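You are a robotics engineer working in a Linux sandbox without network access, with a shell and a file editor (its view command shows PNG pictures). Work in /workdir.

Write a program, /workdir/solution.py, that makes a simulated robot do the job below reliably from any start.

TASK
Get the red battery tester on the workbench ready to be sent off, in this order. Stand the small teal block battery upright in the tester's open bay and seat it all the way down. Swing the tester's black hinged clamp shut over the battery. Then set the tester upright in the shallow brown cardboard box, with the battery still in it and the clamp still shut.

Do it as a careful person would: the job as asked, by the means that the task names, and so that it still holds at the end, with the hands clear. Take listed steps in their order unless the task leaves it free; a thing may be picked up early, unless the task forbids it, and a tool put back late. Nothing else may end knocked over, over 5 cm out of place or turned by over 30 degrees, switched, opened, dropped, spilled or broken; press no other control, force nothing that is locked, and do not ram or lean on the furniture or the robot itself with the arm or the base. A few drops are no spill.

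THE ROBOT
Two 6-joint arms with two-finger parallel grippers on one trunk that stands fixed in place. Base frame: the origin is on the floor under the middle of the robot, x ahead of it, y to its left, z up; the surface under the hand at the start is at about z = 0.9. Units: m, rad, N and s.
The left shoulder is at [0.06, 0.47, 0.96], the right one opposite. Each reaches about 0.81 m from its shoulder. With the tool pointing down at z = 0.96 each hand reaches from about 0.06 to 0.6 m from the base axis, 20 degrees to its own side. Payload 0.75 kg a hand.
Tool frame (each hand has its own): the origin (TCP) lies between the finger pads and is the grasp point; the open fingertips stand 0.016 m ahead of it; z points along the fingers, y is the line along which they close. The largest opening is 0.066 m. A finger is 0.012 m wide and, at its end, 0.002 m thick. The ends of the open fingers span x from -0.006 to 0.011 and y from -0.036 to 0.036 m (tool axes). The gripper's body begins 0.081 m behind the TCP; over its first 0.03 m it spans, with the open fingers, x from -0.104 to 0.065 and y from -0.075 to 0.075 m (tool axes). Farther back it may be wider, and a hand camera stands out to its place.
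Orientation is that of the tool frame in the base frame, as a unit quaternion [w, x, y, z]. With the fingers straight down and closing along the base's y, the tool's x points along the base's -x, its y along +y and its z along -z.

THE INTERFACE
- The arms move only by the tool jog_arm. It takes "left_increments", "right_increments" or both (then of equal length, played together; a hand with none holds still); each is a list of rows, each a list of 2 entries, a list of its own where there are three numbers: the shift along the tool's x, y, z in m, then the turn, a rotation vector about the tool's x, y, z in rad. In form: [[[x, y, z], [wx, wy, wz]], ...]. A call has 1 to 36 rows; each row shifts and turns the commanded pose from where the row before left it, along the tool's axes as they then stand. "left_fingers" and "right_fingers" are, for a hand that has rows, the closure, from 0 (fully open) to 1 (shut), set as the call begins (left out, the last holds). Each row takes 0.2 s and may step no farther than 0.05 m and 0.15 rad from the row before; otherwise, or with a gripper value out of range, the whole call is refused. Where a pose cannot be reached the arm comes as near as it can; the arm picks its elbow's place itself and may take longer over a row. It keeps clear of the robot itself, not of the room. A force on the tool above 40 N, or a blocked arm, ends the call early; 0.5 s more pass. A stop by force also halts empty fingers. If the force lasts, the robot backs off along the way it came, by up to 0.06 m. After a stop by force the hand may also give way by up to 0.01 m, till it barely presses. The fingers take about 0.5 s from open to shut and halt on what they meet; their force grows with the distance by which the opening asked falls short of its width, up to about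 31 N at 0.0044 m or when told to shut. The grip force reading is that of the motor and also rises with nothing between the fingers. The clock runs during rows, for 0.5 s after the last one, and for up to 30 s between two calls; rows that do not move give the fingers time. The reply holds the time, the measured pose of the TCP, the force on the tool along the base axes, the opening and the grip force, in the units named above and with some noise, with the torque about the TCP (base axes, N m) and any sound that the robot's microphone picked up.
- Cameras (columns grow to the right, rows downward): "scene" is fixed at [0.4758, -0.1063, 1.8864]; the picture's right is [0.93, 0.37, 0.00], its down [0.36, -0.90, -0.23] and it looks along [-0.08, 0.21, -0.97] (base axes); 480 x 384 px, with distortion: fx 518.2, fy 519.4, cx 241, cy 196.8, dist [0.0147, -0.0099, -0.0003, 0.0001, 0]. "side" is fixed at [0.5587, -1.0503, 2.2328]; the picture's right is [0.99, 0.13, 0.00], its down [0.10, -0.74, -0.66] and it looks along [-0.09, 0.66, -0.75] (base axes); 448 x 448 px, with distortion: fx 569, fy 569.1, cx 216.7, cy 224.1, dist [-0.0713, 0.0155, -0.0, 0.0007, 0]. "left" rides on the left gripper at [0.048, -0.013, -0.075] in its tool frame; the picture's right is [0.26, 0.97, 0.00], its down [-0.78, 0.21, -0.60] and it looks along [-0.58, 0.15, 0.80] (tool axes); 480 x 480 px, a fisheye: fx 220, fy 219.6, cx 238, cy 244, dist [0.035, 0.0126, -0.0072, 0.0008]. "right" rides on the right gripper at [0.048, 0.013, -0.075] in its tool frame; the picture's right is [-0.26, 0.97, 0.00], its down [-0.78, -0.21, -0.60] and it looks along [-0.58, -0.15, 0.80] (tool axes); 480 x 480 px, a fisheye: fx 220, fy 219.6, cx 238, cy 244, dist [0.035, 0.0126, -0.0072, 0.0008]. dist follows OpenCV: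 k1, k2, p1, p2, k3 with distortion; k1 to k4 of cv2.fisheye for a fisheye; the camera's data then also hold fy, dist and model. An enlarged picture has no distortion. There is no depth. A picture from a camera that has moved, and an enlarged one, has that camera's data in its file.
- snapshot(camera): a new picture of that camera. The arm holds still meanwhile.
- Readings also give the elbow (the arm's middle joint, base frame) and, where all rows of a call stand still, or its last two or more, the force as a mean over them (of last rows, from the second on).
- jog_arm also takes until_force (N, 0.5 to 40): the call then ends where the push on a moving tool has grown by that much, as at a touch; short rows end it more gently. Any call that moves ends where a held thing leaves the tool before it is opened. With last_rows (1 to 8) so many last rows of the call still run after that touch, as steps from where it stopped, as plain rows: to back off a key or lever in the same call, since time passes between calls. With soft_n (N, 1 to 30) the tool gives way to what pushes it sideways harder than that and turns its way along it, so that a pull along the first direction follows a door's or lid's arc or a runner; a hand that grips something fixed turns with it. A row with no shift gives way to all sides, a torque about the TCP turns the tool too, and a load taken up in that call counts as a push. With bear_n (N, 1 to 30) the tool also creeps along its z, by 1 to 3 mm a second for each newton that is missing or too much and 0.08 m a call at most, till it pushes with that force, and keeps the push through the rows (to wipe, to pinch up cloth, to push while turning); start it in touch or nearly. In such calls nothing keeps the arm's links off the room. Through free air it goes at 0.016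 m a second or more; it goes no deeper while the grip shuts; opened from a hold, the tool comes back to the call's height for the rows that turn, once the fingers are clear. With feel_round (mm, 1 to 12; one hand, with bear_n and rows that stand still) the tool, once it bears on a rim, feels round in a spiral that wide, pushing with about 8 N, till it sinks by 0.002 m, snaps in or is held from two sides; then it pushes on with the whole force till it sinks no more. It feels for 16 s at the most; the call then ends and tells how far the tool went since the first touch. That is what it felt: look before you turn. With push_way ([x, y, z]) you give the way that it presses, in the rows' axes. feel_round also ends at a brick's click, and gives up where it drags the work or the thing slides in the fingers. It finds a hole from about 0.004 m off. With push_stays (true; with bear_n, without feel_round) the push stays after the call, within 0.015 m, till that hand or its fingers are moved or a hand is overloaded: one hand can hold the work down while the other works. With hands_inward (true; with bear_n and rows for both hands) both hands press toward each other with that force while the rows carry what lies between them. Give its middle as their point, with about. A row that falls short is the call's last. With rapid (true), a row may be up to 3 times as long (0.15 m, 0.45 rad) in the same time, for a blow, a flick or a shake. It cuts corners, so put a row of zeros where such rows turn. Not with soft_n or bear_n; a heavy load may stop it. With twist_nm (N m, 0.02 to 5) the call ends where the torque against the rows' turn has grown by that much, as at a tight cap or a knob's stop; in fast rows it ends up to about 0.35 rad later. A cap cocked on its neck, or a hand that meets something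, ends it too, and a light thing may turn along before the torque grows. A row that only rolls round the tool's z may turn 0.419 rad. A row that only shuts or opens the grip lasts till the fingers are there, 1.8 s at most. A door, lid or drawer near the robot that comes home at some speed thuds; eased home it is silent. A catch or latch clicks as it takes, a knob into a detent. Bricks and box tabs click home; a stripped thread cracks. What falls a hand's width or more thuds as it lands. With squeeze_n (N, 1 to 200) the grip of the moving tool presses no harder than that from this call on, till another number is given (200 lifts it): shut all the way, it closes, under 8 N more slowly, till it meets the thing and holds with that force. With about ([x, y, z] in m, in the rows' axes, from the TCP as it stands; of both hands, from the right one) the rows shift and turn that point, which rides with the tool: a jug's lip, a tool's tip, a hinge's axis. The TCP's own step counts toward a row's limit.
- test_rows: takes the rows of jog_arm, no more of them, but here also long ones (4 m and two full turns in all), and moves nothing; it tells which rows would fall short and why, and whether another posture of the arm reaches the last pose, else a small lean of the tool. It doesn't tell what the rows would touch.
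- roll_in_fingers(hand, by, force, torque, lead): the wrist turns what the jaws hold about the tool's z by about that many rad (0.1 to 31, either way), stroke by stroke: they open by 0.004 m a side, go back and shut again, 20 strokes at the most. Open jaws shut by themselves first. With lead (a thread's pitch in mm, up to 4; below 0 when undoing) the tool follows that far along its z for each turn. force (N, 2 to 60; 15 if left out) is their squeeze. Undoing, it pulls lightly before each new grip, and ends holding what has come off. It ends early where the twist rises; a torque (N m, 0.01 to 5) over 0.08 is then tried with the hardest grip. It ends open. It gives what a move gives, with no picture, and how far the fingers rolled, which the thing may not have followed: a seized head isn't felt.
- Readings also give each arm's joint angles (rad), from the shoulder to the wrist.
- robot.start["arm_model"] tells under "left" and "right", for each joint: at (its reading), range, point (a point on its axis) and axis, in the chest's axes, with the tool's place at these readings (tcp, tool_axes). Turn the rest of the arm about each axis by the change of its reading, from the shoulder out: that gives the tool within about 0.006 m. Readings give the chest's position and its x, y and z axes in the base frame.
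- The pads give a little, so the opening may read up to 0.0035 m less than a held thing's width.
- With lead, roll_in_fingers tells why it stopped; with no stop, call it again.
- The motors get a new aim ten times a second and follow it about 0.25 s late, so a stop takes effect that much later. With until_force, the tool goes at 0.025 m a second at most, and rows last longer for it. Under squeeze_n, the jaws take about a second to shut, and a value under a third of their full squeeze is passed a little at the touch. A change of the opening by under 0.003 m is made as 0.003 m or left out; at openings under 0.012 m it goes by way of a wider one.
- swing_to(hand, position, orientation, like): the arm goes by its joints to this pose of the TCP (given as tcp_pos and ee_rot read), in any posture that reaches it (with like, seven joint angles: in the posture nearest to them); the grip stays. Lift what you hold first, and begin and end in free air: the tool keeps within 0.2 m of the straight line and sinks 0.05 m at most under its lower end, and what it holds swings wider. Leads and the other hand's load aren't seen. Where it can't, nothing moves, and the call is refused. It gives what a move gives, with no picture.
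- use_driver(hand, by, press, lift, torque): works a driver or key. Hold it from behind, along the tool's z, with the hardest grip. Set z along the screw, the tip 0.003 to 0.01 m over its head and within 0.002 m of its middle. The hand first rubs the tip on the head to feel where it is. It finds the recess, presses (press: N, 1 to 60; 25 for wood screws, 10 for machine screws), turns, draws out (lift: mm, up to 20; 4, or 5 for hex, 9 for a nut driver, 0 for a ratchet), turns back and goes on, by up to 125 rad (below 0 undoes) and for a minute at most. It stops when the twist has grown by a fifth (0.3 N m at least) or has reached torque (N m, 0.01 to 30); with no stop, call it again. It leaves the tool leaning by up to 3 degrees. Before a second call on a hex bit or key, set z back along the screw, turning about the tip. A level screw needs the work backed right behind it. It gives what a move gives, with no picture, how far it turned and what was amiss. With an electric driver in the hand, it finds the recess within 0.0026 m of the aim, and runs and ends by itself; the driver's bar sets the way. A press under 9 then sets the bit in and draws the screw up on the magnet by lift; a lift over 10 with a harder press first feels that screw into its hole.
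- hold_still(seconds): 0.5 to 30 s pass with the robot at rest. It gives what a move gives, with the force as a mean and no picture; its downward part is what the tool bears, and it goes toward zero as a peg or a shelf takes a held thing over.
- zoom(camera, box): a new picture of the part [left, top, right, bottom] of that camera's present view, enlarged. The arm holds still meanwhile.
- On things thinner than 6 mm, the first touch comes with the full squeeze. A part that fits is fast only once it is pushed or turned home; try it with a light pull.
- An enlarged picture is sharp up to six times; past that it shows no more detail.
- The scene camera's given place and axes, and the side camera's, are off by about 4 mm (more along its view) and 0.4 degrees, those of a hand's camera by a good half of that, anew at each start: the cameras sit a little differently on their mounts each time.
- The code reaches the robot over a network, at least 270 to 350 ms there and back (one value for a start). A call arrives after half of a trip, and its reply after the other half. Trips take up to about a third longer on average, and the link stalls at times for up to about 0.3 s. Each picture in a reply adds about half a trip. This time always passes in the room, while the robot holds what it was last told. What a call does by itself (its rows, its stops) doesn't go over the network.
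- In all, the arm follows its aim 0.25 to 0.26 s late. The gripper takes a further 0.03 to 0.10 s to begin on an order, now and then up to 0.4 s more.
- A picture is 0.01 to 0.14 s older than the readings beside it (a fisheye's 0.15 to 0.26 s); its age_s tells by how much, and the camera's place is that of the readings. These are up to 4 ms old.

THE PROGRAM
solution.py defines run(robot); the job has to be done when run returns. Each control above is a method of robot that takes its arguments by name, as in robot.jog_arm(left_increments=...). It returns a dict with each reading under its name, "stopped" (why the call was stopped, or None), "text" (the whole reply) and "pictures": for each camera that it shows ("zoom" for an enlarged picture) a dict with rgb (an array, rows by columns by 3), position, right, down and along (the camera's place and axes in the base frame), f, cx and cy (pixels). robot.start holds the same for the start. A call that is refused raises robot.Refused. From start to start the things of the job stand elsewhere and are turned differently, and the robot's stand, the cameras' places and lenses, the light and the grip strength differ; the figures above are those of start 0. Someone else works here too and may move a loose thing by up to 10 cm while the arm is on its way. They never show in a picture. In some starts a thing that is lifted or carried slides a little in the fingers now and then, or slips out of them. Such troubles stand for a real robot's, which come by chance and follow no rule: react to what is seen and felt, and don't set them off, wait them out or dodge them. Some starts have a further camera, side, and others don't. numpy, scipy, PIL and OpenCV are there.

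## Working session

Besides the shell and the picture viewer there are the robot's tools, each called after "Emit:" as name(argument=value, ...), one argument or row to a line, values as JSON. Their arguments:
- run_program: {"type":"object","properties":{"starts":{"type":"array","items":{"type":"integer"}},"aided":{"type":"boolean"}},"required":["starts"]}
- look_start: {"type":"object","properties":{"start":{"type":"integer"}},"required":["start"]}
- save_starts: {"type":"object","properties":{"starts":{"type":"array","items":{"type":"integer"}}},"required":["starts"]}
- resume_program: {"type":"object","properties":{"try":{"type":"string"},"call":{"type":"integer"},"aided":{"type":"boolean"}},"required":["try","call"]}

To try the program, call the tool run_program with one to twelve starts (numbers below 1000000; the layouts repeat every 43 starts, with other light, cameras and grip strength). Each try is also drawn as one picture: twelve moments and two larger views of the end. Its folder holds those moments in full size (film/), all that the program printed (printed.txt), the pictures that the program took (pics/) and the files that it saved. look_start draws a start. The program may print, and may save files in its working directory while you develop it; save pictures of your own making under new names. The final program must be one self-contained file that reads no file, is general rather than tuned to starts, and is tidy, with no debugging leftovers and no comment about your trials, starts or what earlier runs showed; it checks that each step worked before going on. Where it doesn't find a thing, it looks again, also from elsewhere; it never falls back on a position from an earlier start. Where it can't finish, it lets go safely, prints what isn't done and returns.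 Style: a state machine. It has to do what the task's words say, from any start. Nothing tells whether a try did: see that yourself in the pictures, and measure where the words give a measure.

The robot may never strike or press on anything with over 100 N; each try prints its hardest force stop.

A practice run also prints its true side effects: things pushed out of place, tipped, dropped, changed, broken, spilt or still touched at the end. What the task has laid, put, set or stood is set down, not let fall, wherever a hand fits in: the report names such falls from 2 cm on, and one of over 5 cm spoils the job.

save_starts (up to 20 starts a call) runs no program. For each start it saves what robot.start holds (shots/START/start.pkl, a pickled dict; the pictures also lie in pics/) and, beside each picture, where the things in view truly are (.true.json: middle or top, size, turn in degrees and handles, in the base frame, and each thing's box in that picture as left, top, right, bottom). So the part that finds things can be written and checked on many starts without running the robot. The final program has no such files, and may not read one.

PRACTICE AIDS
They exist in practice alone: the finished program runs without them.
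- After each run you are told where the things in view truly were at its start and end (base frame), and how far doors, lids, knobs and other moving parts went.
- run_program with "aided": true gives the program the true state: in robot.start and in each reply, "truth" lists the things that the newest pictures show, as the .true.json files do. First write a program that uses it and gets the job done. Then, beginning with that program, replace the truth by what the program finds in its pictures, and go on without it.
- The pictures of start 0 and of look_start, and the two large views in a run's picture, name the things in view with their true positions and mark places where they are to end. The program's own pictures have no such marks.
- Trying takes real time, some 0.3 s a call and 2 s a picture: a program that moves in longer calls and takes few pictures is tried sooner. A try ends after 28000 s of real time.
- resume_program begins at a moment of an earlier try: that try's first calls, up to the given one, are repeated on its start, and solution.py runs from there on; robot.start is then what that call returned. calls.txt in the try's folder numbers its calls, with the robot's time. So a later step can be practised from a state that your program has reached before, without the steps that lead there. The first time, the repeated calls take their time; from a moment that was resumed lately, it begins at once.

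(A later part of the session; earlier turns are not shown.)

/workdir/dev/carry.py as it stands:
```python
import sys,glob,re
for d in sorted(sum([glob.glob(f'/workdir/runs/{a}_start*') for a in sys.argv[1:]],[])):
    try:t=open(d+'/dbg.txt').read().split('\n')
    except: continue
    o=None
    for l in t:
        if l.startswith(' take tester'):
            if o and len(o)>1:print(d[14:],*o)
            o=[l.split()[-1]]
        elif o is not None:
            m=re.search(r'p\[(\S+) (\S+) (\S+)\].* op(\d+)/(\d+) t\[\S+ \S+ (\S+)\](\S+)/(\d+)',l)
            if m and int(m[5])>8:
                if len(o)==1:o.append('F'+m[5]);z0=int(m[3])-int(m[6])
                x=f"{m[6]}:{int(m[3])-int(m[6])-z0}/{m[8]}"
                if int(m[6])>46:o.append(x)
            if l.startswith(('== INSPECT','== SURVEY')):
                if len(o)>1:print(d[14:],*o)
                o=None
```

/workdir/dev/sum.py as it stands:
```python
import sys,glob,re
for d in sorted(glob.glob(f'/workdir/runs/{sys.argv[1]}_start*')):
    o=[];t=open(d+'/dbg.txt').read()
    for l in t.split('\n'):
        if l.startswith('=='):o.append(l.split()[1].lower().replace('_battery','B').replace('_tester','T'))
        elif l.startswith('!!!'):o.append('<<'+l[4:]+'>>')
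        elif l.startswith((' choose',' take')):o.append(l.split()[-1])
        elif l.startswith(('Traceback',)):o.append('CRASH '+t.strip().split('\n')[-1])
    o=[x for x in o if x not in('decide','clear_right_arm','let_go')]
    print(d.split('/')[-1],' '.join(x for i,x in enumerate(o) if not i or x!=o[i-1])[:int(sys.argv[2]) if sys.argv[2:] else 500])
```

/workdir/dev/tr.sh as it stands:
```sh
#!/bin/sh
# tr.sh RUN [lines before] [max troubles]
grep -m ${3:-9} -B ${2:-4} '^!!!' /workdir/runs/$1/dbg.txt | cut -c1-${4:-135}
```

Emit:
run_program(
  starts=[17,18,19,20,22,23,24,25],
  aided=true,
)

```text
start 17: the program ran to its end; ended at 231 s after 129 calls; force stops 0; side effects: none; picture: runs/023_start17/film.png
truly, at the start (base frame, m): block battery middle [0.425, 0.356, 0.924], turned -111.0 degrees; battery tester bay top [0.419, 0.103, 0.93], turned 153.0 degrees; battery tester contact clamp middle [0.454, 0.085, 1.016], turned to 115.0 degrees (shut 0.0, open 115.0); battery tester middle [0.412, 0.145, 0.939], turned -117.0 degrees; ornament box top [0.5, -0.1, 0.904], turned -180.0 degrees; empty can middle [0.4, -0.5, 0.961], turned -90.0 degrees; battery tester test button middle [0.377, 0.125, 0.938], slid to -0.0 (shut 0.0, open 0.004); pool water tester read button middle [0.537, 0.4, 0.943], slid to -0.0 (shut 0.0, open 0.004); pool water tester middle [0.6, 0.4, 0.922], turned -90.0 degrees; pool water tester light cap middle [0.637, 0.4, 0.973], turned to -0.0 degrees (shut 0.0, open 110.0)
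truly, at the end (base frame, m): block battery middle [0.431, -0.076, 0.958], turned 51.0 degrees; battery tester bay top [0.432, -0.076, 0.934], turned -39.0 degrees; battery tester contact clamp middle [0.436, -0.08, 0.988], turned to 1.2 degrees (shut 0.0, open 115.0); battery tester middle [0.43, -0.119, 0.943], turned 51.0 degrees; ornament box top [0.5, -0.1, 0.904], turned -180.0 degrees; empty can middle [0.4, -0.5, 0.961], turned -90.0 degrees; pool water tester read button middle [0.537, 0.4, 0.943], slid to -0.0 (shut 0.0, open 0.004); battery tester test button middle [0.469, -0.106, 0.942], slid to -0.0 (shut 0.0, open 0.004); pool water tester light cap middle [0.637, 0.4, 0.973], turned to -0.0 degrees (shut 0.0, open 110.0); ornament box middle [0.5, -0.1, 0.93], turned -180.0 degrees; pool water tester middle [0.6, 0.4, 0.922], turned -90.0 degrees
truly, parts that move: battery tester contact clamp turns from 0 (shut) to 115 (open) degrees: 115 at the start, 1.2 to 115 on the way, 1.2 at the end; battery tester test button slides from 0 (shut) to 4 (open) mm: -0 at the start, -0 to -0 on the way, -0 at the end; pool water tester read button slides from 0 (shut) to 4 (open) mm: -0 at the start, -0 to -0 on the way, -0 at the end; pool water tester light cap turns from 0 (shut) to 110 (open) degrees: -0 at the start, -0 to -0 on the way, -0 at the end; battery drawer slides from 0 (shut) to 400 (open) mm: 0 at the start, 0 to 0 on the way, 0 at the end; pool test drawer slides from 0 (shut) to 400 (open) mm: 0 at the start, 0 to 0 on the way, 0 at the end; date label printer power switch turns from 0 (shut) to 36 (open) degrees: -0 at the start, -0 to -0 on the way, -0 at the end; date label printer print button slides from 0 (shut) to 4 (open) mm: -0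 at the start, -0 to -0 on the way, -0 at the end
Done.

start 18: the program ran to its end; ended at 216 s after 118 calls; force stops 0; side effects: none; picture: runs/023_start18/film.png
truly, at the start (base frame, m): block battery middle [0.435, 0.287, 0.924], turned 93.0 degrees; battery tester bay top [0.568, 0.146, 0.93], turned 176.0 degrees; battery tester contact clamp middle [0.608, 0.144, 1.016], turned to 115.0 degrees (shut 0.0, open 115.0); battery tester middle [0.545, 0.182, 0.939], turned -94.0 degrees; ornament box top [0.5, -0.1, 0.904], turned 180.0 degrees; battery tester test button middle [0.521, 0.149, 0.938], slid to -0.0 (shut 0.0, open 0.004); ornament box middle [0.5, -0.1, 0.93], turned 180.0 degrees; pool water tester read button middle [0.537, 0.4, 0.943], slid to -0.0 (shut 0.0, open 0.004); pool water tester middle [0.6, 0.4, 0.922], turned -90.0 degrees; pool water tester light cap middle [0.637, 0.4, 0.973], turned to -0.0 degrees (shut 0.0, open 110.0); test vial middle [0.68, 0.28, 0.931], turned 180.0 degrees
truly, at the end (base frame, m): block battery middle [0.429, -0.072, 0.958], turned 50.0 degrees; battery tester bay top [0.43, -0.072, 0.934], turned -40.0 degrees; battery tester contact clamp middle [0.434, -0.075, 0.988], turned to 1.2 degrees (shut 0.0, open 115.0); battery tester middle [0.427, -0.114, 0.943], turned 50.0 degrees; ornament box top [0.5, -0.1, 0.904], turned 180.0 degrees; empty can middle [0.4, -0.5, 0.961], turned -90.0 degrees; pool water tester read button middle [0.537, 0.4, 0.943], slid to -0.0 (shut 0.0, open 0.004); battery tester test button middle [0.466, -0.102, 0.942], slid to -0.0 (shut 0.0, open 0.004); ornament box middle [0.5, -0.1, 0.93], turned 180.0 degrees
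truly, parts that move: battery tester contact clamp turns from 0 (shut) to 115 (open) degrees: 115 at the start, 1.2 to 115 on the way, 1.2 at the end; battery tester test button slides from 0 (shut) to 4 (open) mm: -0 at the start, -0 to 0.5 on the way, -0 at the end; pool water tester read button slides from 0 (shut) to 4 (open) mm: -0 at the start, -0 to -0 on the way, -0 at the end; pool water tester light cap turns from 0 (shut) to 110 (open) degrees: -0 at the start, -0 to -0 on the way, -0 at the end; battery drawer slides from 0 (shut) to 400 (open) mm: 0 at the start, 0 to 0 on the way, 0 at the end; bulb drawer slides from 0 (shut) to 400 (open) mm: 0 at the start, 0 to 0 on the way, 0 at the end; pool test drawer slides from 0 (shut) to 400 (open) mm: 0 at the start, 0 to 0 on the way, 0 at the end; date label printer power switch turns from 0 (shut) to 36 (open) degrees: -0 at the start, -0 to -0 on the way, -0 at the end
Done.

start 19: the program ran to its end; ended at 431 s after 197 calls; force stops 0; side effects: none; picture: runs/023_start19/film.png
truly, at the start (base frame, m): block battery middle [0.385, 0.337, 0.924], turned 133.0 degrees; battery tester bay top [0.643, 0.294, 0.93], turned -71.0 degrees; battery tester contact clamp middle [0.63, 0.332, 1.016], turned to 115.0 degrees (shut 0.0, open 115.0); battery tester middle [0.619, 0.259, 0.939], turned 19.0 degrees; ornament box top [0.487, 0.004, 0.904], turned -177.0 degrees; empty can middle [0.4, -0.4, 0.961], turned -90.0 degrees; pool water tester read button middle [0.537, 0.5, 0.943], slid to -0.0 (shut 0.0, open 0.004); ornament box middle [0.487, 0.004, 0.93], turned -177.0 degrees; battery tester test button middle [0.658, 0.249, 0.938], slid to -0.0 (shut 0.0,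 open 0.004); pool water tester light cap middle [0.637, 0.5, 0.973], turned to -0.0 degrees (shut 0.0, open 110.0)
truly, at the end (base frame, m): block battery middle [0.693, 0.337, 0.954], turned 23.0 degrees; battery tester bay top [0.689, 0.339, 0.93], turned -66.0 degrees; battery tester contact clamp middle [0.691, 0.334, 0.984], turned to 1.0 degrees (shut 0.0, open 115.0); battery tester middle [0.668, 0.302, 0.939], turned 24.0 degrees; ornament box top [0.487, 0.004, 0.904], turned -177.0 degrees; empty can middle [0.4, -0.4, 0.961], turned -90.0 degrees; ornament box middle [0.487, 0.004, 0.93], turned -177.0 degrees
truly, parts that move: battery tester contact clamp turns from 0 (shut) to 115 (open) degrees: 115 at the start, 1 to 115 on the way, 1 at the end; pool water tester read button slides from 0 (shut) to 4 (open) mm: -0 at the start, -0 to -0 on the way, -0 at the end; battery tester test button slides from 0 (shut) to 4 (open) mm: -0 at the start, -0 to -0 on the way, -0 at the end; pool water tester light cap turns from 0 (shut) to 110 (open) degrees: -0 at the start, -0 to -0 on the way, -0 at the end; battery drawer slides from 0 (shut) to 400 (open) mm: 0 at the start, 0 to 0 on the way, 0 at the end
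Not done: setting the tester in the box

start 20: the program ran to its end; ended at 258 s after 138 calls; force stops 0; side effects: none; picture: runs/023_start20/film.png
truly, at the start (base frame, m): block battery middle [0.481, 0.285, 0.924], turned -60.0 degrees; battery tester bay top [0.455, 0.096, 0.93], turned 43.0 degrees; battery tester contact clamp middle [0.425, 0.068, 1.016], turned to 115.0 degrees (shut 0.0, open 115.0); battery tester middle [0.496, 0.088, 0.939], turned 133.0 degrees; ornament box top [0.55, -0.15, 0.904], turned -180.0 degrees; battery tester test button middle [0.489, 0.128, 0.938], slid to -0.0 (shut 0.0, open 0.004); ornament box middle [0.55, -0.15, 0.93], turned -180.0 degrees; pool water tester read button middle [0.587, 0.35, 0.943], slid to -0.0 (shut 0.0, open 0.004)
truly, at the end (base frame, m): block battery middle [0.44, -0.081, 0.958], turned 71.0 degrees; battery tester bay top [0.441, -0.081, 0.934], turned -19.0 degrees; battery tester contact clamp middle [0.445, -0.082, 0.988], turned to 1.1 degrees (shut 0.0, open 115.0); battery tester middle [0.453, -0.121, 0.943], turned 71.0 degrees; ornament box top [0.55, -0.15, 0.904], turned 180.0 degrees; empty can middle [0.45, -0.55, 0.961], turned -90.0 degrees; pool water tester read button middle [0.587, 0.35, 0.943], slid to -0.0 (shut 0.0, open 0.004); battery tester test button middle [0.485, -0.096, 0.942], slid to -0.0 (shut 0.0, open 0.004)
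truly, parts that move: battery tester contact clamp turns from 0 (shut) to 115 (open) degrees: 115 at the start, 1.1 to 115 on the way, 1.1 at the end; battery tester test button slides from 0 (shut) to 4 (open) mm: -0 at the start, -0 to -0 on the way, -0 at the end; pool water tester read button slides from 0 (shut) to 4 (open) mm: -0 at the start, -0 to -0 on the way, -0 at the end; pool water tester light cap turns from 0 (shut) to 110 (open) degrees: -0 at the start, -0 to -0 on the way, -0 at the end; battery drawer slides from 0 (shut) to 400 (open) mm: 0 at the start, 0 to 0 on the way, 0 at the end; pool test drawer slides from 0 (shut) to 400 (open) mm: 0 at the start, 0 to 0 on the way, 0 at the end; date label printer power switch turns from 0 (shut) to 36 (open) degrees: -0 at the start, -0 to -0 on the way, -0 at the end
Done.

start 22: the program ran to its end; ended at 232 s after 128 calls; force stops 0; side effects: none; picture: runs/023_start22/film.png
truly, at the start (base frame, m): block battery middle [0.559, 0.248, 0.924], turned 18.0 degrees; battery tester bay top [0.463, 0.132, 0.93], turned -163.0 degrees; battery tester contact clamp middle [0.501, 0.143, 1.016], turned to 115.0 degrees (shut 0.0, open 115.0); battery tester middle [0.429, 0.157, 0.939], turned -73.0 degrees; ornament box top [0.5, -0.1, 0.904], turned 180.0 degrees; battery tester test button middle [0.418, 0.118, 0.938], slid to -0.0 (shut 0.0, open 0.004); ornament box middle [0.5, -0.1, 0.93], turned 180.0 degrees; pool water tester read button middle [0.537, 0.4, 0.943], slid to -0.0 (shut 0.0, open 0.004); pool water tester middle [0.6, 0.4, 0.922], turned -90.0 degrees; pool water tester light cap middle [0.637, 0.4, 0.973], turned to -0.0 degrees (shut 0.0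, open 110.0)
truly, at the end (base frame, m): block battery middle [0.431, -0.068, 0.958], turned 46.0 degrees; battery tester bay top [0.432, -0.071, 0.934], turned -41.0 degrees; battery tester contact clamp middle [0.436, -0.074, 0.988], turned to 1.3 degrees (shut 0.0, open 115.0); battery tester middle [0.429, -0.113, 0.943], turned 49.0 degrees; ornament box top [0.5, -0.1, 0.904], turned 180.0 degrees; empty can middle [0.4, -0.5, 0.961], turned -90.0 degrees; pool water tester read button middle [0.537, 0.4, 0.943], slid to -0.0 (shut 0.0, open 0.004); battery tester test button middle [0.468, -0.102, 0.942], slid to -0.0 (shut 0.0, open 0.004); ornament box middle [0.5, -0.1, 0.93], turned 180.0 degrees; pool water tester light cap middle [0.637, 0.4, 0.973], turned to -0.0 degrees (shut 0.0, open 110.0); pool water tester middle [0.6, 0.4, 0.922], turned -90.0 degrees
truly, parts that move: battery tester contact clamp turns from 0 (shut) to 115 (open) degrees: 115 at the start, 1.2 to 115 on the way, 1.3 at the end; battery tester test button slides from 0 (shut) to 4 (open) mm: -0 at the start, -0 to -0 on the way, -0 at the end; pool water tester read button slides from 0 (shut) to 4 (open) mm: -0 at the start, -0 to -0 on the way, -0 at the end; pool water tester light cap turns from 0 (shut) to 110 (open) degrees: -0 at the start, -0 to -0 on the way, -0 at the end; battery drawer slides from 0 (shut) to 400 (open) mm: 0 at the start, 0 to 0 on the way, 0 at the end; pool test drawer slides from 0 (shut) to 400 (open) mm: 0 at the start, 0 to 0 on the way, 0 at the end; date label printer power switch turns from 0 (shut) to 36 (open) degrees: -0 at the start, -0 to -0 on the way, -0 at the end; date label printer print button slides from 0 (shut) to 4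 (open) mm: -0 at the start, -0 to -0 on the way, -0 at the end
Done.

start 23: the program ran to its end; ended at 190 s after 107 calls; force stops 0; side effects: none; picture: runs/023_start23/film.png
truly, at the start (base frame, m): block battery middle [0.538, 0.268, 0.924], turned -5.0 degrees; battery tester bay top [0.355, 0.112, 0.93], turned 76.0 degrees; battery tester contact clamp middle [0.346, 0.073, 1.016], turned to 115.0 degrees (shut 0.0, open 115.0); battery tester middle [0.394, 0.128, 0.939], turned 166.0 degrees; ornament box top [0.5, -0.1, 0.904], turned -180.0 degrees; battery tester test button middle [0.366, 0.157, 0.938], slid to -0.0 (shut 0.0, open 0.004); empty can middle [0.4, -0.5, 0.961], turned -90.0 degrees; pool water tester read button middle [0.537, 0.4, 0.943], slid to -0.0 (shut 0.0, open 0.004); pool water tester middle [0.6, 0.4, 0.922], turned -90.0 degrees; pool water tester light cap middle [0.637, 0.4, 0.973], turned to -0.0 degrees (shut 0.0, open 110.0); ornament box middle [0.5, -0.1, 0.93], turned -180.0 degrees; test vial middle [0.68, 0.28, 0.931], turned -180.0 degrees
truly, at the end (base frame, m): block battery middle [0.426, -0.076, 0.958], turned 50.0 degrees; battery tester bay top [0.429, -0.075, 0.934], turned -40.0 degrees; battery tester contact clamp middle [0.433, -0.078, 0.988], turned to 1.2 degrees (shut 0.0, open 115.0); battery tester middle [0.427, -0.117, 0.943], turned 50.0 degrees; ornament box top [0.5, -0.1, 0.904], turned -180.0 degrees; empty can middle [0.4, -0.5, 0.961], turned -90.0 degrees; pool water tester read button middle [0.537, 0.4, 0.943], slid to -0.0 (shut 0.0, open 0.004); battery tester test button middle [0.466, -0.105, 0.942], slid to -0.0 (shut 0.0, open 0.004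); pool water tester light cap middle [0.637, 0.4, 0.973], turned to -0.0 degrees (shut 0.0, open 110.0); pool water tester middle [0.6, 0.4, 0.922], turned -90.0 degrees; ornament box middle [0.5, -0.1, 0.93], turned -180.0 degrees
truly, parts that move: battery tester contact clamp turns from 0 (shut) to 115 (open) degrees: 115 at the start, 1.2 to 115 on the way, 1.2 at the end; battery tester test button slides from 0 (shut) to 4 (open) mm: -0 at the start, -0 to -0 on the way, -0 at the end; pool water tester read button slides from 0 (shut) to 4 (open) mm: -0 at the start, -0 to -0 on the way, -0 at the end; pool water tester light cap turns from 0 (shut) to 110 (open) degrees: -0 at the start, -0 to -0 on the way, -0 at the end; battery drawer slides from 0 (shut) to 400 (open) mm: 0 at the start, 0 to 0 on the way, 0 at the end; bulb drawer slides from 0 (shut) to 400 (open) mm: 0 at the start, 0 to 0 on the way, 0 at the end; pool test drawer slides from 0 (shut) to 400 (open) mm: 0 at the start, 0 to 0 on the way, 0 at the end; date label printer power switch turns from 0 (shut) to 36 (open) degrees: -0 at the start, -0 to -0 on the way, -0 at the end
Done.

start 24: the program ran to its end; ended at 147 s after 86 calls; force stops 0; side effects: none; picture: runs/023_start24/film.png
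truly, at the start (base frame, m): block battery middle [0.447, 0.211, 0.924], turned 133.0 degrees; battery tester bay top [0.544, 0.238, 0.93], turned 5.0 degrees; battery tester contact clamp middle [0.504, 0.234, 1.016], turned to 115.0 degrees (shut 0.0, open 115.0); battery tester middle [0.572, 0.206, 0.939], turned 95.0 degrees; ornament box top [0.557, -0.089, 0.904], turned 178.0 degrees; empty can middle [0.4, -0.5, 0.961], turned -90.0 degrees; pool water tester read button middle [0.537, 0.4, 0.943], slid to -0.0 (shut 0.0, open 0.004); battery tester test button middle [0.591, 0.242, 0.938], slid to -0.0 (shut 0.0, open 0.004); pool water tester middle [0.6, 0.4, 0.922], turned -90.0 degrees; pool water tester light cap middle [0.637, 0.4, 0.973], turned to -0.0 degrees (shut 0.0, open 110.0); test vial middle [0.68, 0.28, 0.931], turned -180.0 degrees; battery drawer middle [0.497, 0.3, 0.742], slid to 0.0 (shut 0.0, open 0.4)
truly, at the end (base frame, m): block battery middle [0.49, -0.072, 0.958], turned 46.0 degrees; battery tester bay top [0.491, -0.069, 0.934], turned -40.0 degrees; battery tester contact clamp middle [0.495, -0.073, 0.988], turned to 1.1 degrees (shut 0.0, open 115.0); battery tester middle [0.488, -0.112, 0.943], turned 50.0 degrees; ornament box top [0.557, -0.089, 0.904], turned 178.0 degrees; empty can middle [0.4, -0.5, 0.961], turned -90.0 degrees; pool water tester read button middle [0.537, 0.4, 0.943], slid to -0.0 (shut 0.0, open 0.004); battery tester test button middle [0.527, -0.1, 0.942], slid to -0.0 (shut 0.0, open 0.004)
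truly, parts that move: battery tester contact clamp turns from 0 (shut) to 115 (open) degrees: 115 at the start, 1.1 to 115 on the way, 1.1 at the end; pool water tester read button slides from 0 (shut) to 4 (open) mm: -0 at the start, -0 to -0 on the way, -0 at the end; battery tester test button slides from 0 (shut) to 4 (open) mm: -0 at the start, -0 to -0 on the way, -0 at the end; pool water tester light cap turns from 0 (shut) to 110 (open) degrees: -0 at the start, -0 to -0 on the way, -0 at the end; battery drawer slides from 0 (shut) to 400 (open) mm: 0 at the start, 0 to 0 on the way, 0 at the end; pool test drawer slides from 0 (shut) to 400 (open) mm: 0 at the start, 0 to 0 on the way, 0 at the end; date label printer power switch turns from 0 (shut) to 36 (open) degrees: -0 at the start, -0 to -0 on the way, -0 at the end; date label printer print button slides from 0 (shut) to 4 (open) mm: -0 at the start, -0 to -0 on the way, -0 at the end
Done.

start 25: the program ran to its end; ended at 290 s after 157 calls; force stops 0; side effects: none; picture: runs/023_start25/film.png
truly, at the start (base frame, m): block battery middle [0.397, 0.258, 0.924], turned 130.0 degrees; battery tester bay top [0.592, 0.178, 0.93], turned 58.0 degrees; battery tester contact clamp middle [0.57, 0.144, 1.016], turned to 115.0 degrees (shut 0.0, open 115.0); battery tester middle [0.634, 0.181, 0.939], turned 148.0 degrees; ornament box top [0.55, -0.05, 0.904], turned -180.0 degrees; empty can middle [0.45, -0.45, 0.961], turned -90.0 degrees; battery tester test button middle [0.617, 0.218, 0.938], slid to -0.0 (shut 0.0, open 0.004); pool water tester read button middle [0.587, 0.45, 0.943], slid to -0.0 (shut 0.0, open 0.004); ornament box middle [0.55, -0.05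, 0.93], turned -180.0 degrees
truly, at the end (base frame, m): block battery middle [0.603, -0.024, 0.958], turned 60.0 degrees; battery tester bay top [0.605, -0.024, 0.934], turned -30.0 degrees; battery tester contact clamp middle [0.609, -0.027, 0.988], turned to 1.2 degrees (shut 0.0, open 115.0); battery tester middle [0.609, -0.066, 0.943], turned 60.0 degrees; ornament box top [0.55, -0.05, 0.904], turned 180.0 degrees; empty can middle [0.45, -0.45, 0.961], turned -90.0 degrees; ornament box middle [0.55, -0.05, 0.93], turned 180.0 degrees
truly, parts that move: battery tester contact clamp turns from 0 (shut) to 115 (open) degrees: 115 at the start, 1.2 to 115 on the way, 1.2 at the end; battery tester test button slides from 0 (shut) to 4 (open) mm: -0 at the start, -0 to -0 on the way, -0 at the end; pool water tester read button slides from 0 (shut) to 4 (open) mm: -0 at the start, -0 to -0 on the way, -0 at the end; pool water tester light cap turns from 0 (shut) to 110 (open) degrees: -0 at the start, -0 to -0 on the way, -0 at the end; battery drawer slides from 0 (shut) to 400 (open) mm: 0 at the start, 0 to 0 on the way, 0 at the end; pool test drawer slides from 0 (shut) to 400 (open) mm: 0 at the start, 0 to 0 on the way, 0 at the end; date label printer power switch turns from 0 (shut) to 36 (open) degrees: -0 at the start, -0 to -0 on the way, -0 at the end; date label printer print button slides from 0 (shut) to 4 (open) mm: -0 at the start, -0 to -0 on the way, -0 at the end
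Done.
```

```bash
cd /workdir && python3 dev/sum.py 023 900 && python3 dev/carry.py 023 | cut -c1-170; grep '^==\|^!!!' runs/023_start19/dbg.txt | grep -v 'LET_GO' | cut -c1-100 | head -40
```

```text
023_start17 survey takeB h90t25 seatB inspect shut_clamp h20t45 inspect shift h-0t50 inspect takeT h-90t48P <<the tester has slipped out of the fingers>> survey takeT h-90t44P boxT inspect withdraw
023_start18 survey takeB h90t20 seatB inspect shut_clamp h40t45 inspect shift h90t20 inspect takeT h-90t48P boxT inspect withdraw
023_start19 survey shift h-0t50 <<the tester has moved>> survey takeB h-0t40 seatB inspect shut_clamp h-20t45 inspect takeT <<no way to do the step from here>> survey takeT <<no way to do the step from here>> survey takeT <<no way to do the step from here>> survey takeT <<no way to do the step from here>> survey takeT <<no way to do the step from here>> survey takeT <<no way to do the step from here>> survey takeT <<no way to do the step from here>> survey takeT <<no way to do the step from here>> survey takeT <<no way to do the step from here>> survey takeT <<no way to do the step from here>> survey takeT <<no way to do the step from here>> withdraw
023_start20 survey shift h180t45 <<the tester has moved>> survey <<the box was not found>> survey shift h180t45 inspect takeB h90t15 seatB inspect shut_clamp h180t30 inspect takeT h-90t48P boxT inspect withdraw
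023_start22 survey shift h-0t10 takeB h90t25 seatB inspect shut_clamp h-0t45 inspect shift h90t5 inspect takeT h-90t48P boxT inspect withdraw
023_start23 survey takeB h90t15 seatB inspect shut_clamp h180t45 inspect shift h90t-0 inspect takeT h-90t48P boxT inspect withdraw
023_start24 survey takeB h180t30 seatB inspect shut_clamp h180t30 inspect takeT h-90t48P boxT inspect withdraw
023_start25 survey shift h180t45 <<the tester is not seen standing where it was>> survey <<the box was not found>> survey shift h180t45 inspect shift h180t30 takeB h90t20 seatB inspect shut_clamp h180t30 inspect takeT h-90t56P boxT inspect withdraw
023_start17 h-0t50 F32 48:-1/0 54:0/0 87:-1/0 151:0/1 148:0/2 148:1/1 53:2/2 49:2/2
023_start17 h-90t48P F33
023_start17 h-90t44P F32 49:1/1 135:1/2 126:7/10 54:7/10 49:5/7 48:3/5 48:2/5
023_start18 h90t20 F33 56:0/0 56:0/1 53:0/1 51:-1/1 48:-1/1
023_start18 h-90t48P F33 52:1/0 132:0/0 126:7/7 53:7/7 49:7/7 48:5/5
023_start20 h180t45 F33 51:0/0 53:2/4 59:1/3 52:2/4 49:2/3
023_start20 h-90t48P F33 48:1/1 53:2/0 133:3/3 132:3/3 52:4/3 56:2/3 49:3/3 50:2/3 47:3/3
023_start22 h90t5 F33 53:-2/1 51:-2/1
023_start22 h-90t48P F33 49:0/1 54:0/0 133:0/0 128:6/6 128:5/5 51:5/5 48:6/5 48:5/5
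023_start23 h90t-0 F29 47:0/1 55:-1/0 57:-1/1 55:-1/0 51:0/0 48:-1/0
023_start23 h-90t48P F30 50:0/1 134:0/1 129:0/1 61:-1/0 57:-1/0 53:-1/0 49:0/0
023_start24 h-90t48P F26 56:0/0 130:1/0 134:-1/1 59:-1/0 53:-1/1 51:-1/0 47:-2/0
023_start25 h180t45 F33 54:0/0 58:0/1 58:1/1 52:1/0 49:1/0
023_start25 h-90t56P F33 49:0/1 54:0/0 133:0/0 124:1/1 130:-1/0 63:-1/0 58:-1/0 54:0/0 49:0/1
== CLEAR_RIGHT_ARM TNone BNone cl115 loadedFalse dq[0 0 0 0 0 0] off[0 0 0]
== SURVEY TNone BNone cl115 loadedFalse dq[0 0 0 0 0 0] off[0 0 0]
== DECIDE T(618,260,0.0 y19 l0.0) B(384,338,0.0 y134 l0.0) cl115 loadedFalse dq[0 -0 0 0 -1 1] off[-
== SHIFT T(618,260,0.0 y19 l0.0) B(384,338,0.0 y134 l0.0) cl115 loadedFalse dq[0 -0 0 0 -1 1] off[-5
!!! the tester has moved
== SURVEY T(670,299,0.0 y23 l0.0) B(384,338,0.0 y134 l0.0) cl115 loadedFalse dq[0 -0 0 0 -1 1] off[-
== DECIDE T(668,297,0.0 y23 l0.0) B(381,340,0.0 y131 l0.0) cl115 loadedFalse dq[0 -1 1 0 -2 1] off[-
== TAKE_BATTERY T(668,297,0.0 y23 l0.0) B(381,340,0.0 y131 l0.0) cl115 loadedFalse dq[0 -1 1 0 -2 1]
== SEAT_BATTERY T(668,297,0.0 y23 l0.0) B(379,338,0.0 y134 l0.0) cl115 loadedFalse dq[0 -1 1 0 -2 1]
== INSPECT T(668,297,0.0 y23 l0.0) BNone cl115 loadedTrue dq[0 -1 1 0 -2 1] off[-9 -0 0]
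== DECIDE T(667,303,0.0 y24 l0.0) BNone cl115 loadedTrue dq[0 -0 1 0 -2 1] off[-9 -0 -0]
== SHUT_CLAMP T(667,303,0.0 y24 l0.0) BNone cl115 loadedTrue dq[0 -0 1 0 -2 1] off[-9 -0 -0]
== INSPECT T(666,300,0.0 y24 l0.0) BNone cl0 loadedTrue dq[0 -0 0 0 -2 1] off[-8 1 -0]
== DECIDE T(667,301,0.0 y24 l0.0) BNone cl0 loadedTrue dq[0 -0 0 1 -2 0] off[-8 2 0]
== TAKE_TESTER T(667,301,0.0 y24 l0.0) BNone cl0 loadedTrue dq[0 -0 0 1 -2 0] off[-8 2 0]
!!! no way to do the step from here
== SURVEY T(667,301,0.0 y24 l0.0) BNone cl0 loadedTrue dq[0 -0 0 1 -2 0] off[-8 2 0]
== DECIDE T(665,308,0.0 y25 l0.0) BNone cl0 loadedTrue dq[-1 -0 -0 0 -1 1] off[-13 -4 -1]
== TAKE_TESTER T(665,308,0.0 y25 l0.0) BNone cl0 loadedTrue dq[-1 -0 -0 0 -1 1] off[-13 -4 -1]
!!! no way to do the step from here
== SURVEY T(665,308,0.0 y25 l0.0) BNone cl0 loadedTrue dq[-1 -0 -0 0 -1 1] off[-13 -4 -1]
== DECIDE T(665,306,0.0 y25 l0.0) BNone cl0 loadedTrue dq[-1 -0 -0 0 -1 1] off[-14 -5 -0]
== TAKE_TESTER T(665,306,0.0 y25 l0.0) BNone cl0 loadedTrue dq[-1 -0 -0 0 -1 1] off[-14 -5 -0]
!!! no way to do the step from here
== SURVEY T(665,306,0.0 y25 l0.0) BNone cl0 loadedTrue dq[-1 -0 -0 0 -1 1] off[-14 -5 -0]
== DECIDE T(665,306,0.0 y25 l0.0) BNone cl0 loadedTrue dq[-1 -0 -0 0 -1 1] off[-14 -5 0]
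== TAKE_TESTER T(665,306,0.0 y25 l0.0) BNone cl0 loadedTrue dq[-1 -0 -0 0 -1 1] off[-14 -5 0]
!!! no way to do the step from here
== SURVEY T(665,306,0.0 y25 l0.0) BNone cl0 loadedTrue dq[-1 -0 -0 0 -1 1] off[-14 -5 0]
== DECIDE T(665,306,0.0 y25 l0.0) BNone cl0 loadedTrue dq[-1 -0 -0 0 -1 1] off[-13 -3 0]
== TAKE_TESTER T(665,306,0.0 y25 l0.0) BNone cl0 loadedTrue dq[-1 -0 -0 0 -1 1] off[-13 -3 0]
!!! no way to do the step from here
== SURVEY T(665,306,0.0 y25 l0.0) BNone cl0 loadedTrue dq[-1 -0 -0 0 -1 1] off[-13 -3 0]
== DECIDE T(666,304,0.0 y25 l0.0) BNone cl0 loadedTrue dq[-1 0 -0 0 -1 1] off[-14 -5 -0]
== TAKE_TESTER T(666,304,0.0 y25 l0.0) BNone cl0 loadedTrue dq[-1 0 -0 0 -1 1] off[-14 -5 -0]
!!! no way to do the step from here
== SURVEY T(666,304,0.0 y25 l0.0) BNone cl0 loadedTrue dq[-1 0 -0 0 -1 1] off[-14 -5 -0]
== DECIDE T(665,307,0.0 y25 l0.0) BNone cl0 loadedTrue dq[-1 0 -0 0 -2 1] off[-14 -5 -0]
== TAKE_TESTER T(665,307,0.0 y25 l0.0) BNone cl0 loadedTrue dq[-1 0 -0 0 -2 1] off[-14 -5 -0]
!!! no way to do the step from here
```

View /workdir/runs/023_start19/film.png

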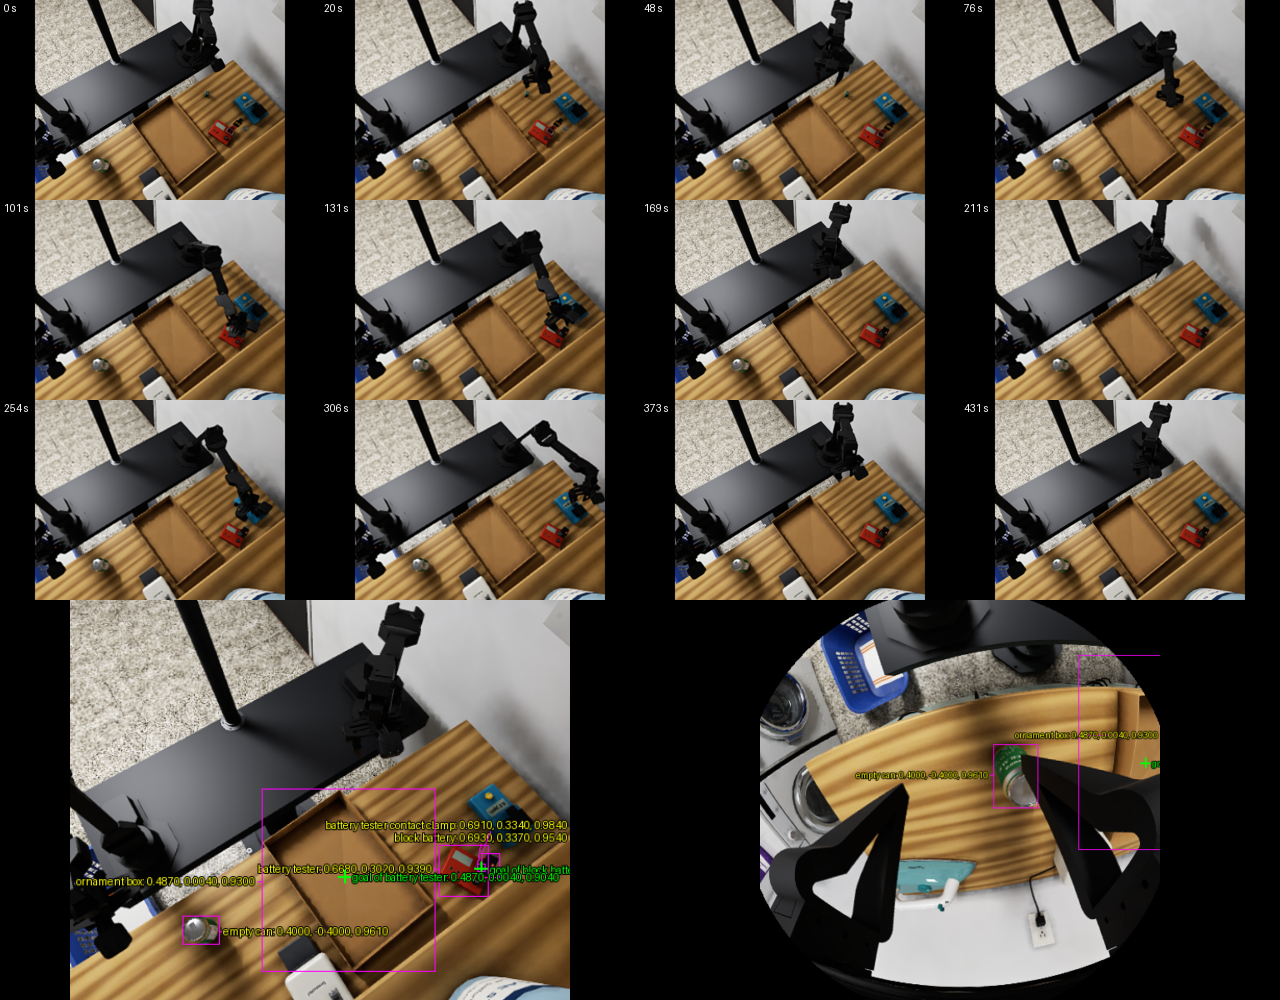

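```bash
cd /workdir && cat dev/common.py dev/p1.py dev/p2.py | cut -c1-220; grep 'find_obst\|search_box' runs/023_start19/dbg.txt | head -8 | cut -c1-260; grep search_box runs/023_start2[05]/dbg.txt | cut -c1-100; dev/tr.sh 023_start17 8
```

```text
import sys,pickle,glob,json,time,os
for _f in sorted(glob.glob('/workdir/src/[a-e]_*.py')): exec(compile(open(_f).read(),_f,'exec'))
from PIL import Image
np.set_printoptions(precision=4,suppress=True,linewidth=170)
def meas(r,side='left'):
    q=r[side+'_ee_rot'];return pose(Rotation.from_quat([*q[1:],q[0]]).as_matrix(),r[side+'_tcp_pos'])
def truth(r): return {t['name']+('_top' if 'top' in t else ''):t for t in r['truth']}
def shot(s):
    T={}
    for f in glob.glob(f'/workdir/shots/{s}/pics/*.true.json'):
        for t in json.load(open(f))['things']: T[t['name']+('_top' if 'top' in t else '')]=t
    return pickle.load(open(f'/workdir/shots/{s}/start.pkl','rb')),T
def tpose(t): return flat_pose(*(t.get('centre') or t['top'])[:2],t['yaw']*DEG)
def handpic(data,r,side='left'):
    p=Picture(data);p.cover_fingers(inverse(meas(r,side))@p.place,r[side+'_opening']);return p
def overlay(pic,pts=(),sc=1,mask=True,text=''):
    im=pic.rgb.copy()
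    if mask: im[pic.clear==0]=im[pic.clear==0]*.7+[0,0,70]
    im=cv2.resize(np.clip(im,0,255).astype(np.uint8),None,fx=sc,fy=sc,interpolation=cv2.INTER_CUBIC)
    for P in pts:
        for u in pic.project(P):
            if np.all(abs(u)<5000): cv2.circle(im,tuple(np.round((u+.5)*sc-.5).astype(int).tolist()),1,(255,255,0),-1)
    cv2.putText(im,text,(3,14),0,.5,(255,255,255));return im
def grid(ims,cols,out='/workdir/pics/a.png',size=None):
    if size: ims=[cv2.resize(i,(size,int(size*i.shape[0]/i.shape[1])),interpolation=cv2.INTER_AREA) for i in ims]
    w=max(i.shape[1] for i in ims);h=max(i.shape[0] for i in ims);M=Image.new('RGB',(w*cols,h*((len(ims)+cols-1)//cols)))
    for k,i in enumerate(ims): M.paste(Image.fromarray(i),(w*(k%cols),h*(k//cols)))
    M.save(out)
def loadpic(f):
    d=json.load(open(f.replace('.png','.json')));d=d.get('camera',d) if isinstance(d.get('camera'),dict) else d;d['rgb']=np.array(Image.open(f).convert('RGB'));return Picture(d)
def wire(im,pic,T,cub,sc=1,col=(0,255,255)):
    C=corners(cub);U=(pic.project(apply(T,C))+.5)*sc-.5
    for i in range(8):
        for j in range(i):
            if bin(i^j).count('1')==1:cv2.line(im,tuple(np.round(U[i]*16).astype(int).tolist()),tuple(np.round(U[j]*16).astype(int).tolist()),col,1,cv2.LINE_AA,4)
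def logpic(l):
    p=Picture(l['pic']);p.place=l['place'];p.cover_fingers(l['mount'],l['opening']);return p
def unsnap(d):
    p=Picture(d['pic']);p.place=d['place'];p.clear=np.unpackbits(d['clear'])[:p.clear.size].reshape(p.clear.shape);p.on_hand=d['on_hand'];p.n=d['n'];p.data=d['pic'];p.truth=d['truth'];return p
def log(run): return pickle.load(open(f'/workdir/runs/{run}/log.pkl','rb'))
from common import *
class FakeRobot:
    def __init__(s,st): s.start=st
def setup(s):
    st,T=shot(s);H=Hand(FakeRobot(st));S=Scene();S.tester=tpose(T['battery tester']);S.battery=tpose(T['block battery']);S.box=tpose(T['ornament box_top'])
    b=T.get('pool water tester read button');px,py=(b['centre'][0]+.063,b['centre'][1]) if b else (.6,.4)
    S.others=[(flat_pose(px,py,0),block(-94,94,-54,54,0,54)),(flat_pose(px,py,0),block(0,80,-35,35,0,88)),(flat_pose(px+.08,py-.12,0),block(-18,18,-18,18,0,66))]
    return H,S
def nm(w):
    if w is None:return '--'
    T=w.poses[-1];return f"h{np.arctan2(-T[0,1],T[1,1])/DEG:.0f}t{np.arctan2(-T[2,0],-T[2,2])/DEG:.0f}"+'P'*int(w.width==24*MM)
def pl(T):return f"({T[0,3]:.2f},{T[1,3]:.2f},{yaw_of(T)/DEG:.0f})"
if __name__=='__main__':
  P=None
  for s in (map(int,sys.argv[1:]) if sys.argv[1:] else range(43)):
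    H,S=setup(s);t0=time.time()
    if P is None:
        P=Planner(H,S)
        for k in('pushes','shut_grips','open_grips'):print(k,' '.join(nm(w) for w in getattr(P,k)))
    P.hand,P.scene=H,S;o=f"{s} {pl(S.tester)}"
    for k in range(3):
        steps=P.tester_steps();c=P.outlook('tester',steps,S.tester)
        sh=P.shift('tester',P.open_grips,steps,HERE,c-3) if c>6 else None
        if sh is None:break
        S.tester=sh[1];o+=f" {c:.0f} SHIFT {nm(sh[0])} {pl(sh[1])}"
    for k in range(2):
        steps=P.battery_steps();c=P.outlook('battery',steps,S.battery)
        sh=P.shift('battery',P.battery_grips,steps,HERE,c-3) if c>6 else None
        if sh is None:break
        S.battery=sh[1];o+=f" {c:.0f} BAT {nm(sh[0])}"
    i,ci=P.best(P.insertions,S.tester,S.solids('tester','battery'),P.taking_costs())
    p,cp=P.best(P.pushes,S.tester,S.solids('tester','battery'))
    S.loaded=True;S.clamp=0.0
    for k in range(3):
        steps=P.tester_steps();c=P.outlook('tester',steps,S.tester)
        sh=P.shift('tester',P.shut_grips,steps,HERE,c-3) if c>6 else None
        if sh is None:break
        S.tester=sh[1];o+=f" | {c:.0f} TURN {nm(sh[0])} {pl(sh[1])}"
    l,cl=P.best(P.shut_grips,S.tester,S.solids('tester','battery'),P.boxing_costs())
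    print(o,f"ins {nm(i)} {ci:.1f} push {nm(p)} {cp:.1f} lift {nm(l)} {cl:.1f} {time.time()-t0:.0f}s")
from p1 import *
H,S=setup(4);P=Planner(H,S)
print(H.reach.limits/DEG)
for rest in BATTERY_RESTS[1:]:
  for xy in((.453,.276),(.36,.25),(.55,.25)):
    o=''
    for yaw in range(0,360,30):
        S.battery=flat_pose(*xy,yaw*DEG)@rest;t0=time.time()
        w,c=P.best(*[(a,S.battery,S.solids('battery'),b) for a,b in P.raising_steps()][0])
        sh=P.shift('battery',P.battery_grips,P.battery_steps(),HERE,150)
        o+=f" {yaw}:{c:.0f}{'' if sh is None else nm(sh[0])}"
    print(xy,o,time.time()-t0)
   search_box (487,9,0.0 y3 l0.0) 0.48
   search_box (487,9,0.0 y3 l0.0) 0.46
   find_obstacles [594 164 12 6 42] [656 372 10 6 42] [676 382 20 14 42] [602 488 100 54 42] [672 378 12 10 54] [596 488 54 94 66] [582 488 54 80 90] [576 482 44 54 126]
   find_obstacles [594 164 12 6 42] [656 372 10 6 42] [676 382 20 14 42] [602 490 100 52 42] [672 378 12 10 54] [596 490 52 94 66] [524 466 22 24 90] [604 490 52 58 90] [590 482 44 40 126]
   search_box (485,15,0.0 y2 l0.0) 0.39
   search_box (487,9,0.0 y3 l0.0) 0.39
   find_obstacles [678 380 34 19 42] [602 490 100 52 42] [666 372 18 12 66] [602 490 52 96 66] [600 490 52 94 90] [610 490 84 38 126]
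   find_obstacles [678 380 34 19 42] [602 490 100 52 42] [666 372 18 12 66] [602 490 52 96 66] [525 465 18 26 90] [618 490 52 76 90] [613 492 81 38 126]
runs/023_start20/dbg.txt:   search_box (548,-158,0.0 y0 l0.0) 0.31
runs/023_start20/dbg.txt:   search_box (548,-158,0.0 y0 l0.0) 0.35
runs/023_start20/dbg.txt:   search_box (548,-155,0.0 y0 l0.0) 0.19
runs/023_start20/dbg.txt:   search_box (546,-157,0.0 y179 l0.0) 0.25
runs/023_start20/dbg.txt:   search_box (548,-155,0.0 y0 l0.0) 0.31
runs/023_start20/dbg.txt:   search_box (548,-153,0.0 y0 l0.0) 0.33
runs/023_start20/dbg.txt:   search_box (548,-157,0.0 y179 l0.0) 0.20
runs/023_start25/dbg.txt:   search_box (550,-55,0.0 y0 l0.0) 0.44
runs/023_start25/dbg.txt:   search_box (550,-55,0.0 y0 l0.0) 0.44
runs/023_start25/dbg.txt:   search_box (550,-38,0.0 y0 l0.0) 0.23
runs/023_start25/dbg.txt:   search_box (584,-26,0.0 y3 l0.0) 0.21
runs/023_start25/dbg.txt:   search_box (550,-35,0.0 y0 l0.0) 0.32
runs/023_start25/dbg.txt:   search_box (552,-30,0.0 y2 l0.0) 0.30
runs/023_start25/dbg.txt:   search_box (550,-62,0.0 y0 l0.0) 0.18
 choose h-90t48P
 take tester h-90t48P
   .85 t146 n17 p[442 248 91] e[2 -1 -3] q[-1 4]5 s152 F17 op46/0 t[378 174 39]-15/0 a[418 191 54]-16/0 cl1  
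   refit_tester #86 0.66 0.66 248 (378,171,-1.0 y-16 l1.2)
   .87 t149 n5 p[428 228 75] e[-1 1 -1] q[31 -5]6 s168 F18 op46/0 t[378 174 39]-15/0 a[418 191 54]-16/0 cl1  
   refit_tester #88 0.70 0.70 231 (377,169,-0.4 y-16 l0.6)
   .89 t153 n5 p[426 211 62] e[1 -0 1] q[-1 -11]11 s170 F7 op46/0 t[378 174 39]-15/0 a[418 191 54]-16/0 cl1  
   .90 t156 n8 p[426 210 61] e[1 -1 0] q[-2 -6]7 s171 F8 op40/33 t[377 173 39]-15/0 a[418 191 54]-16/0 cl1  
!!! the tester has slipped out of the fingers
```

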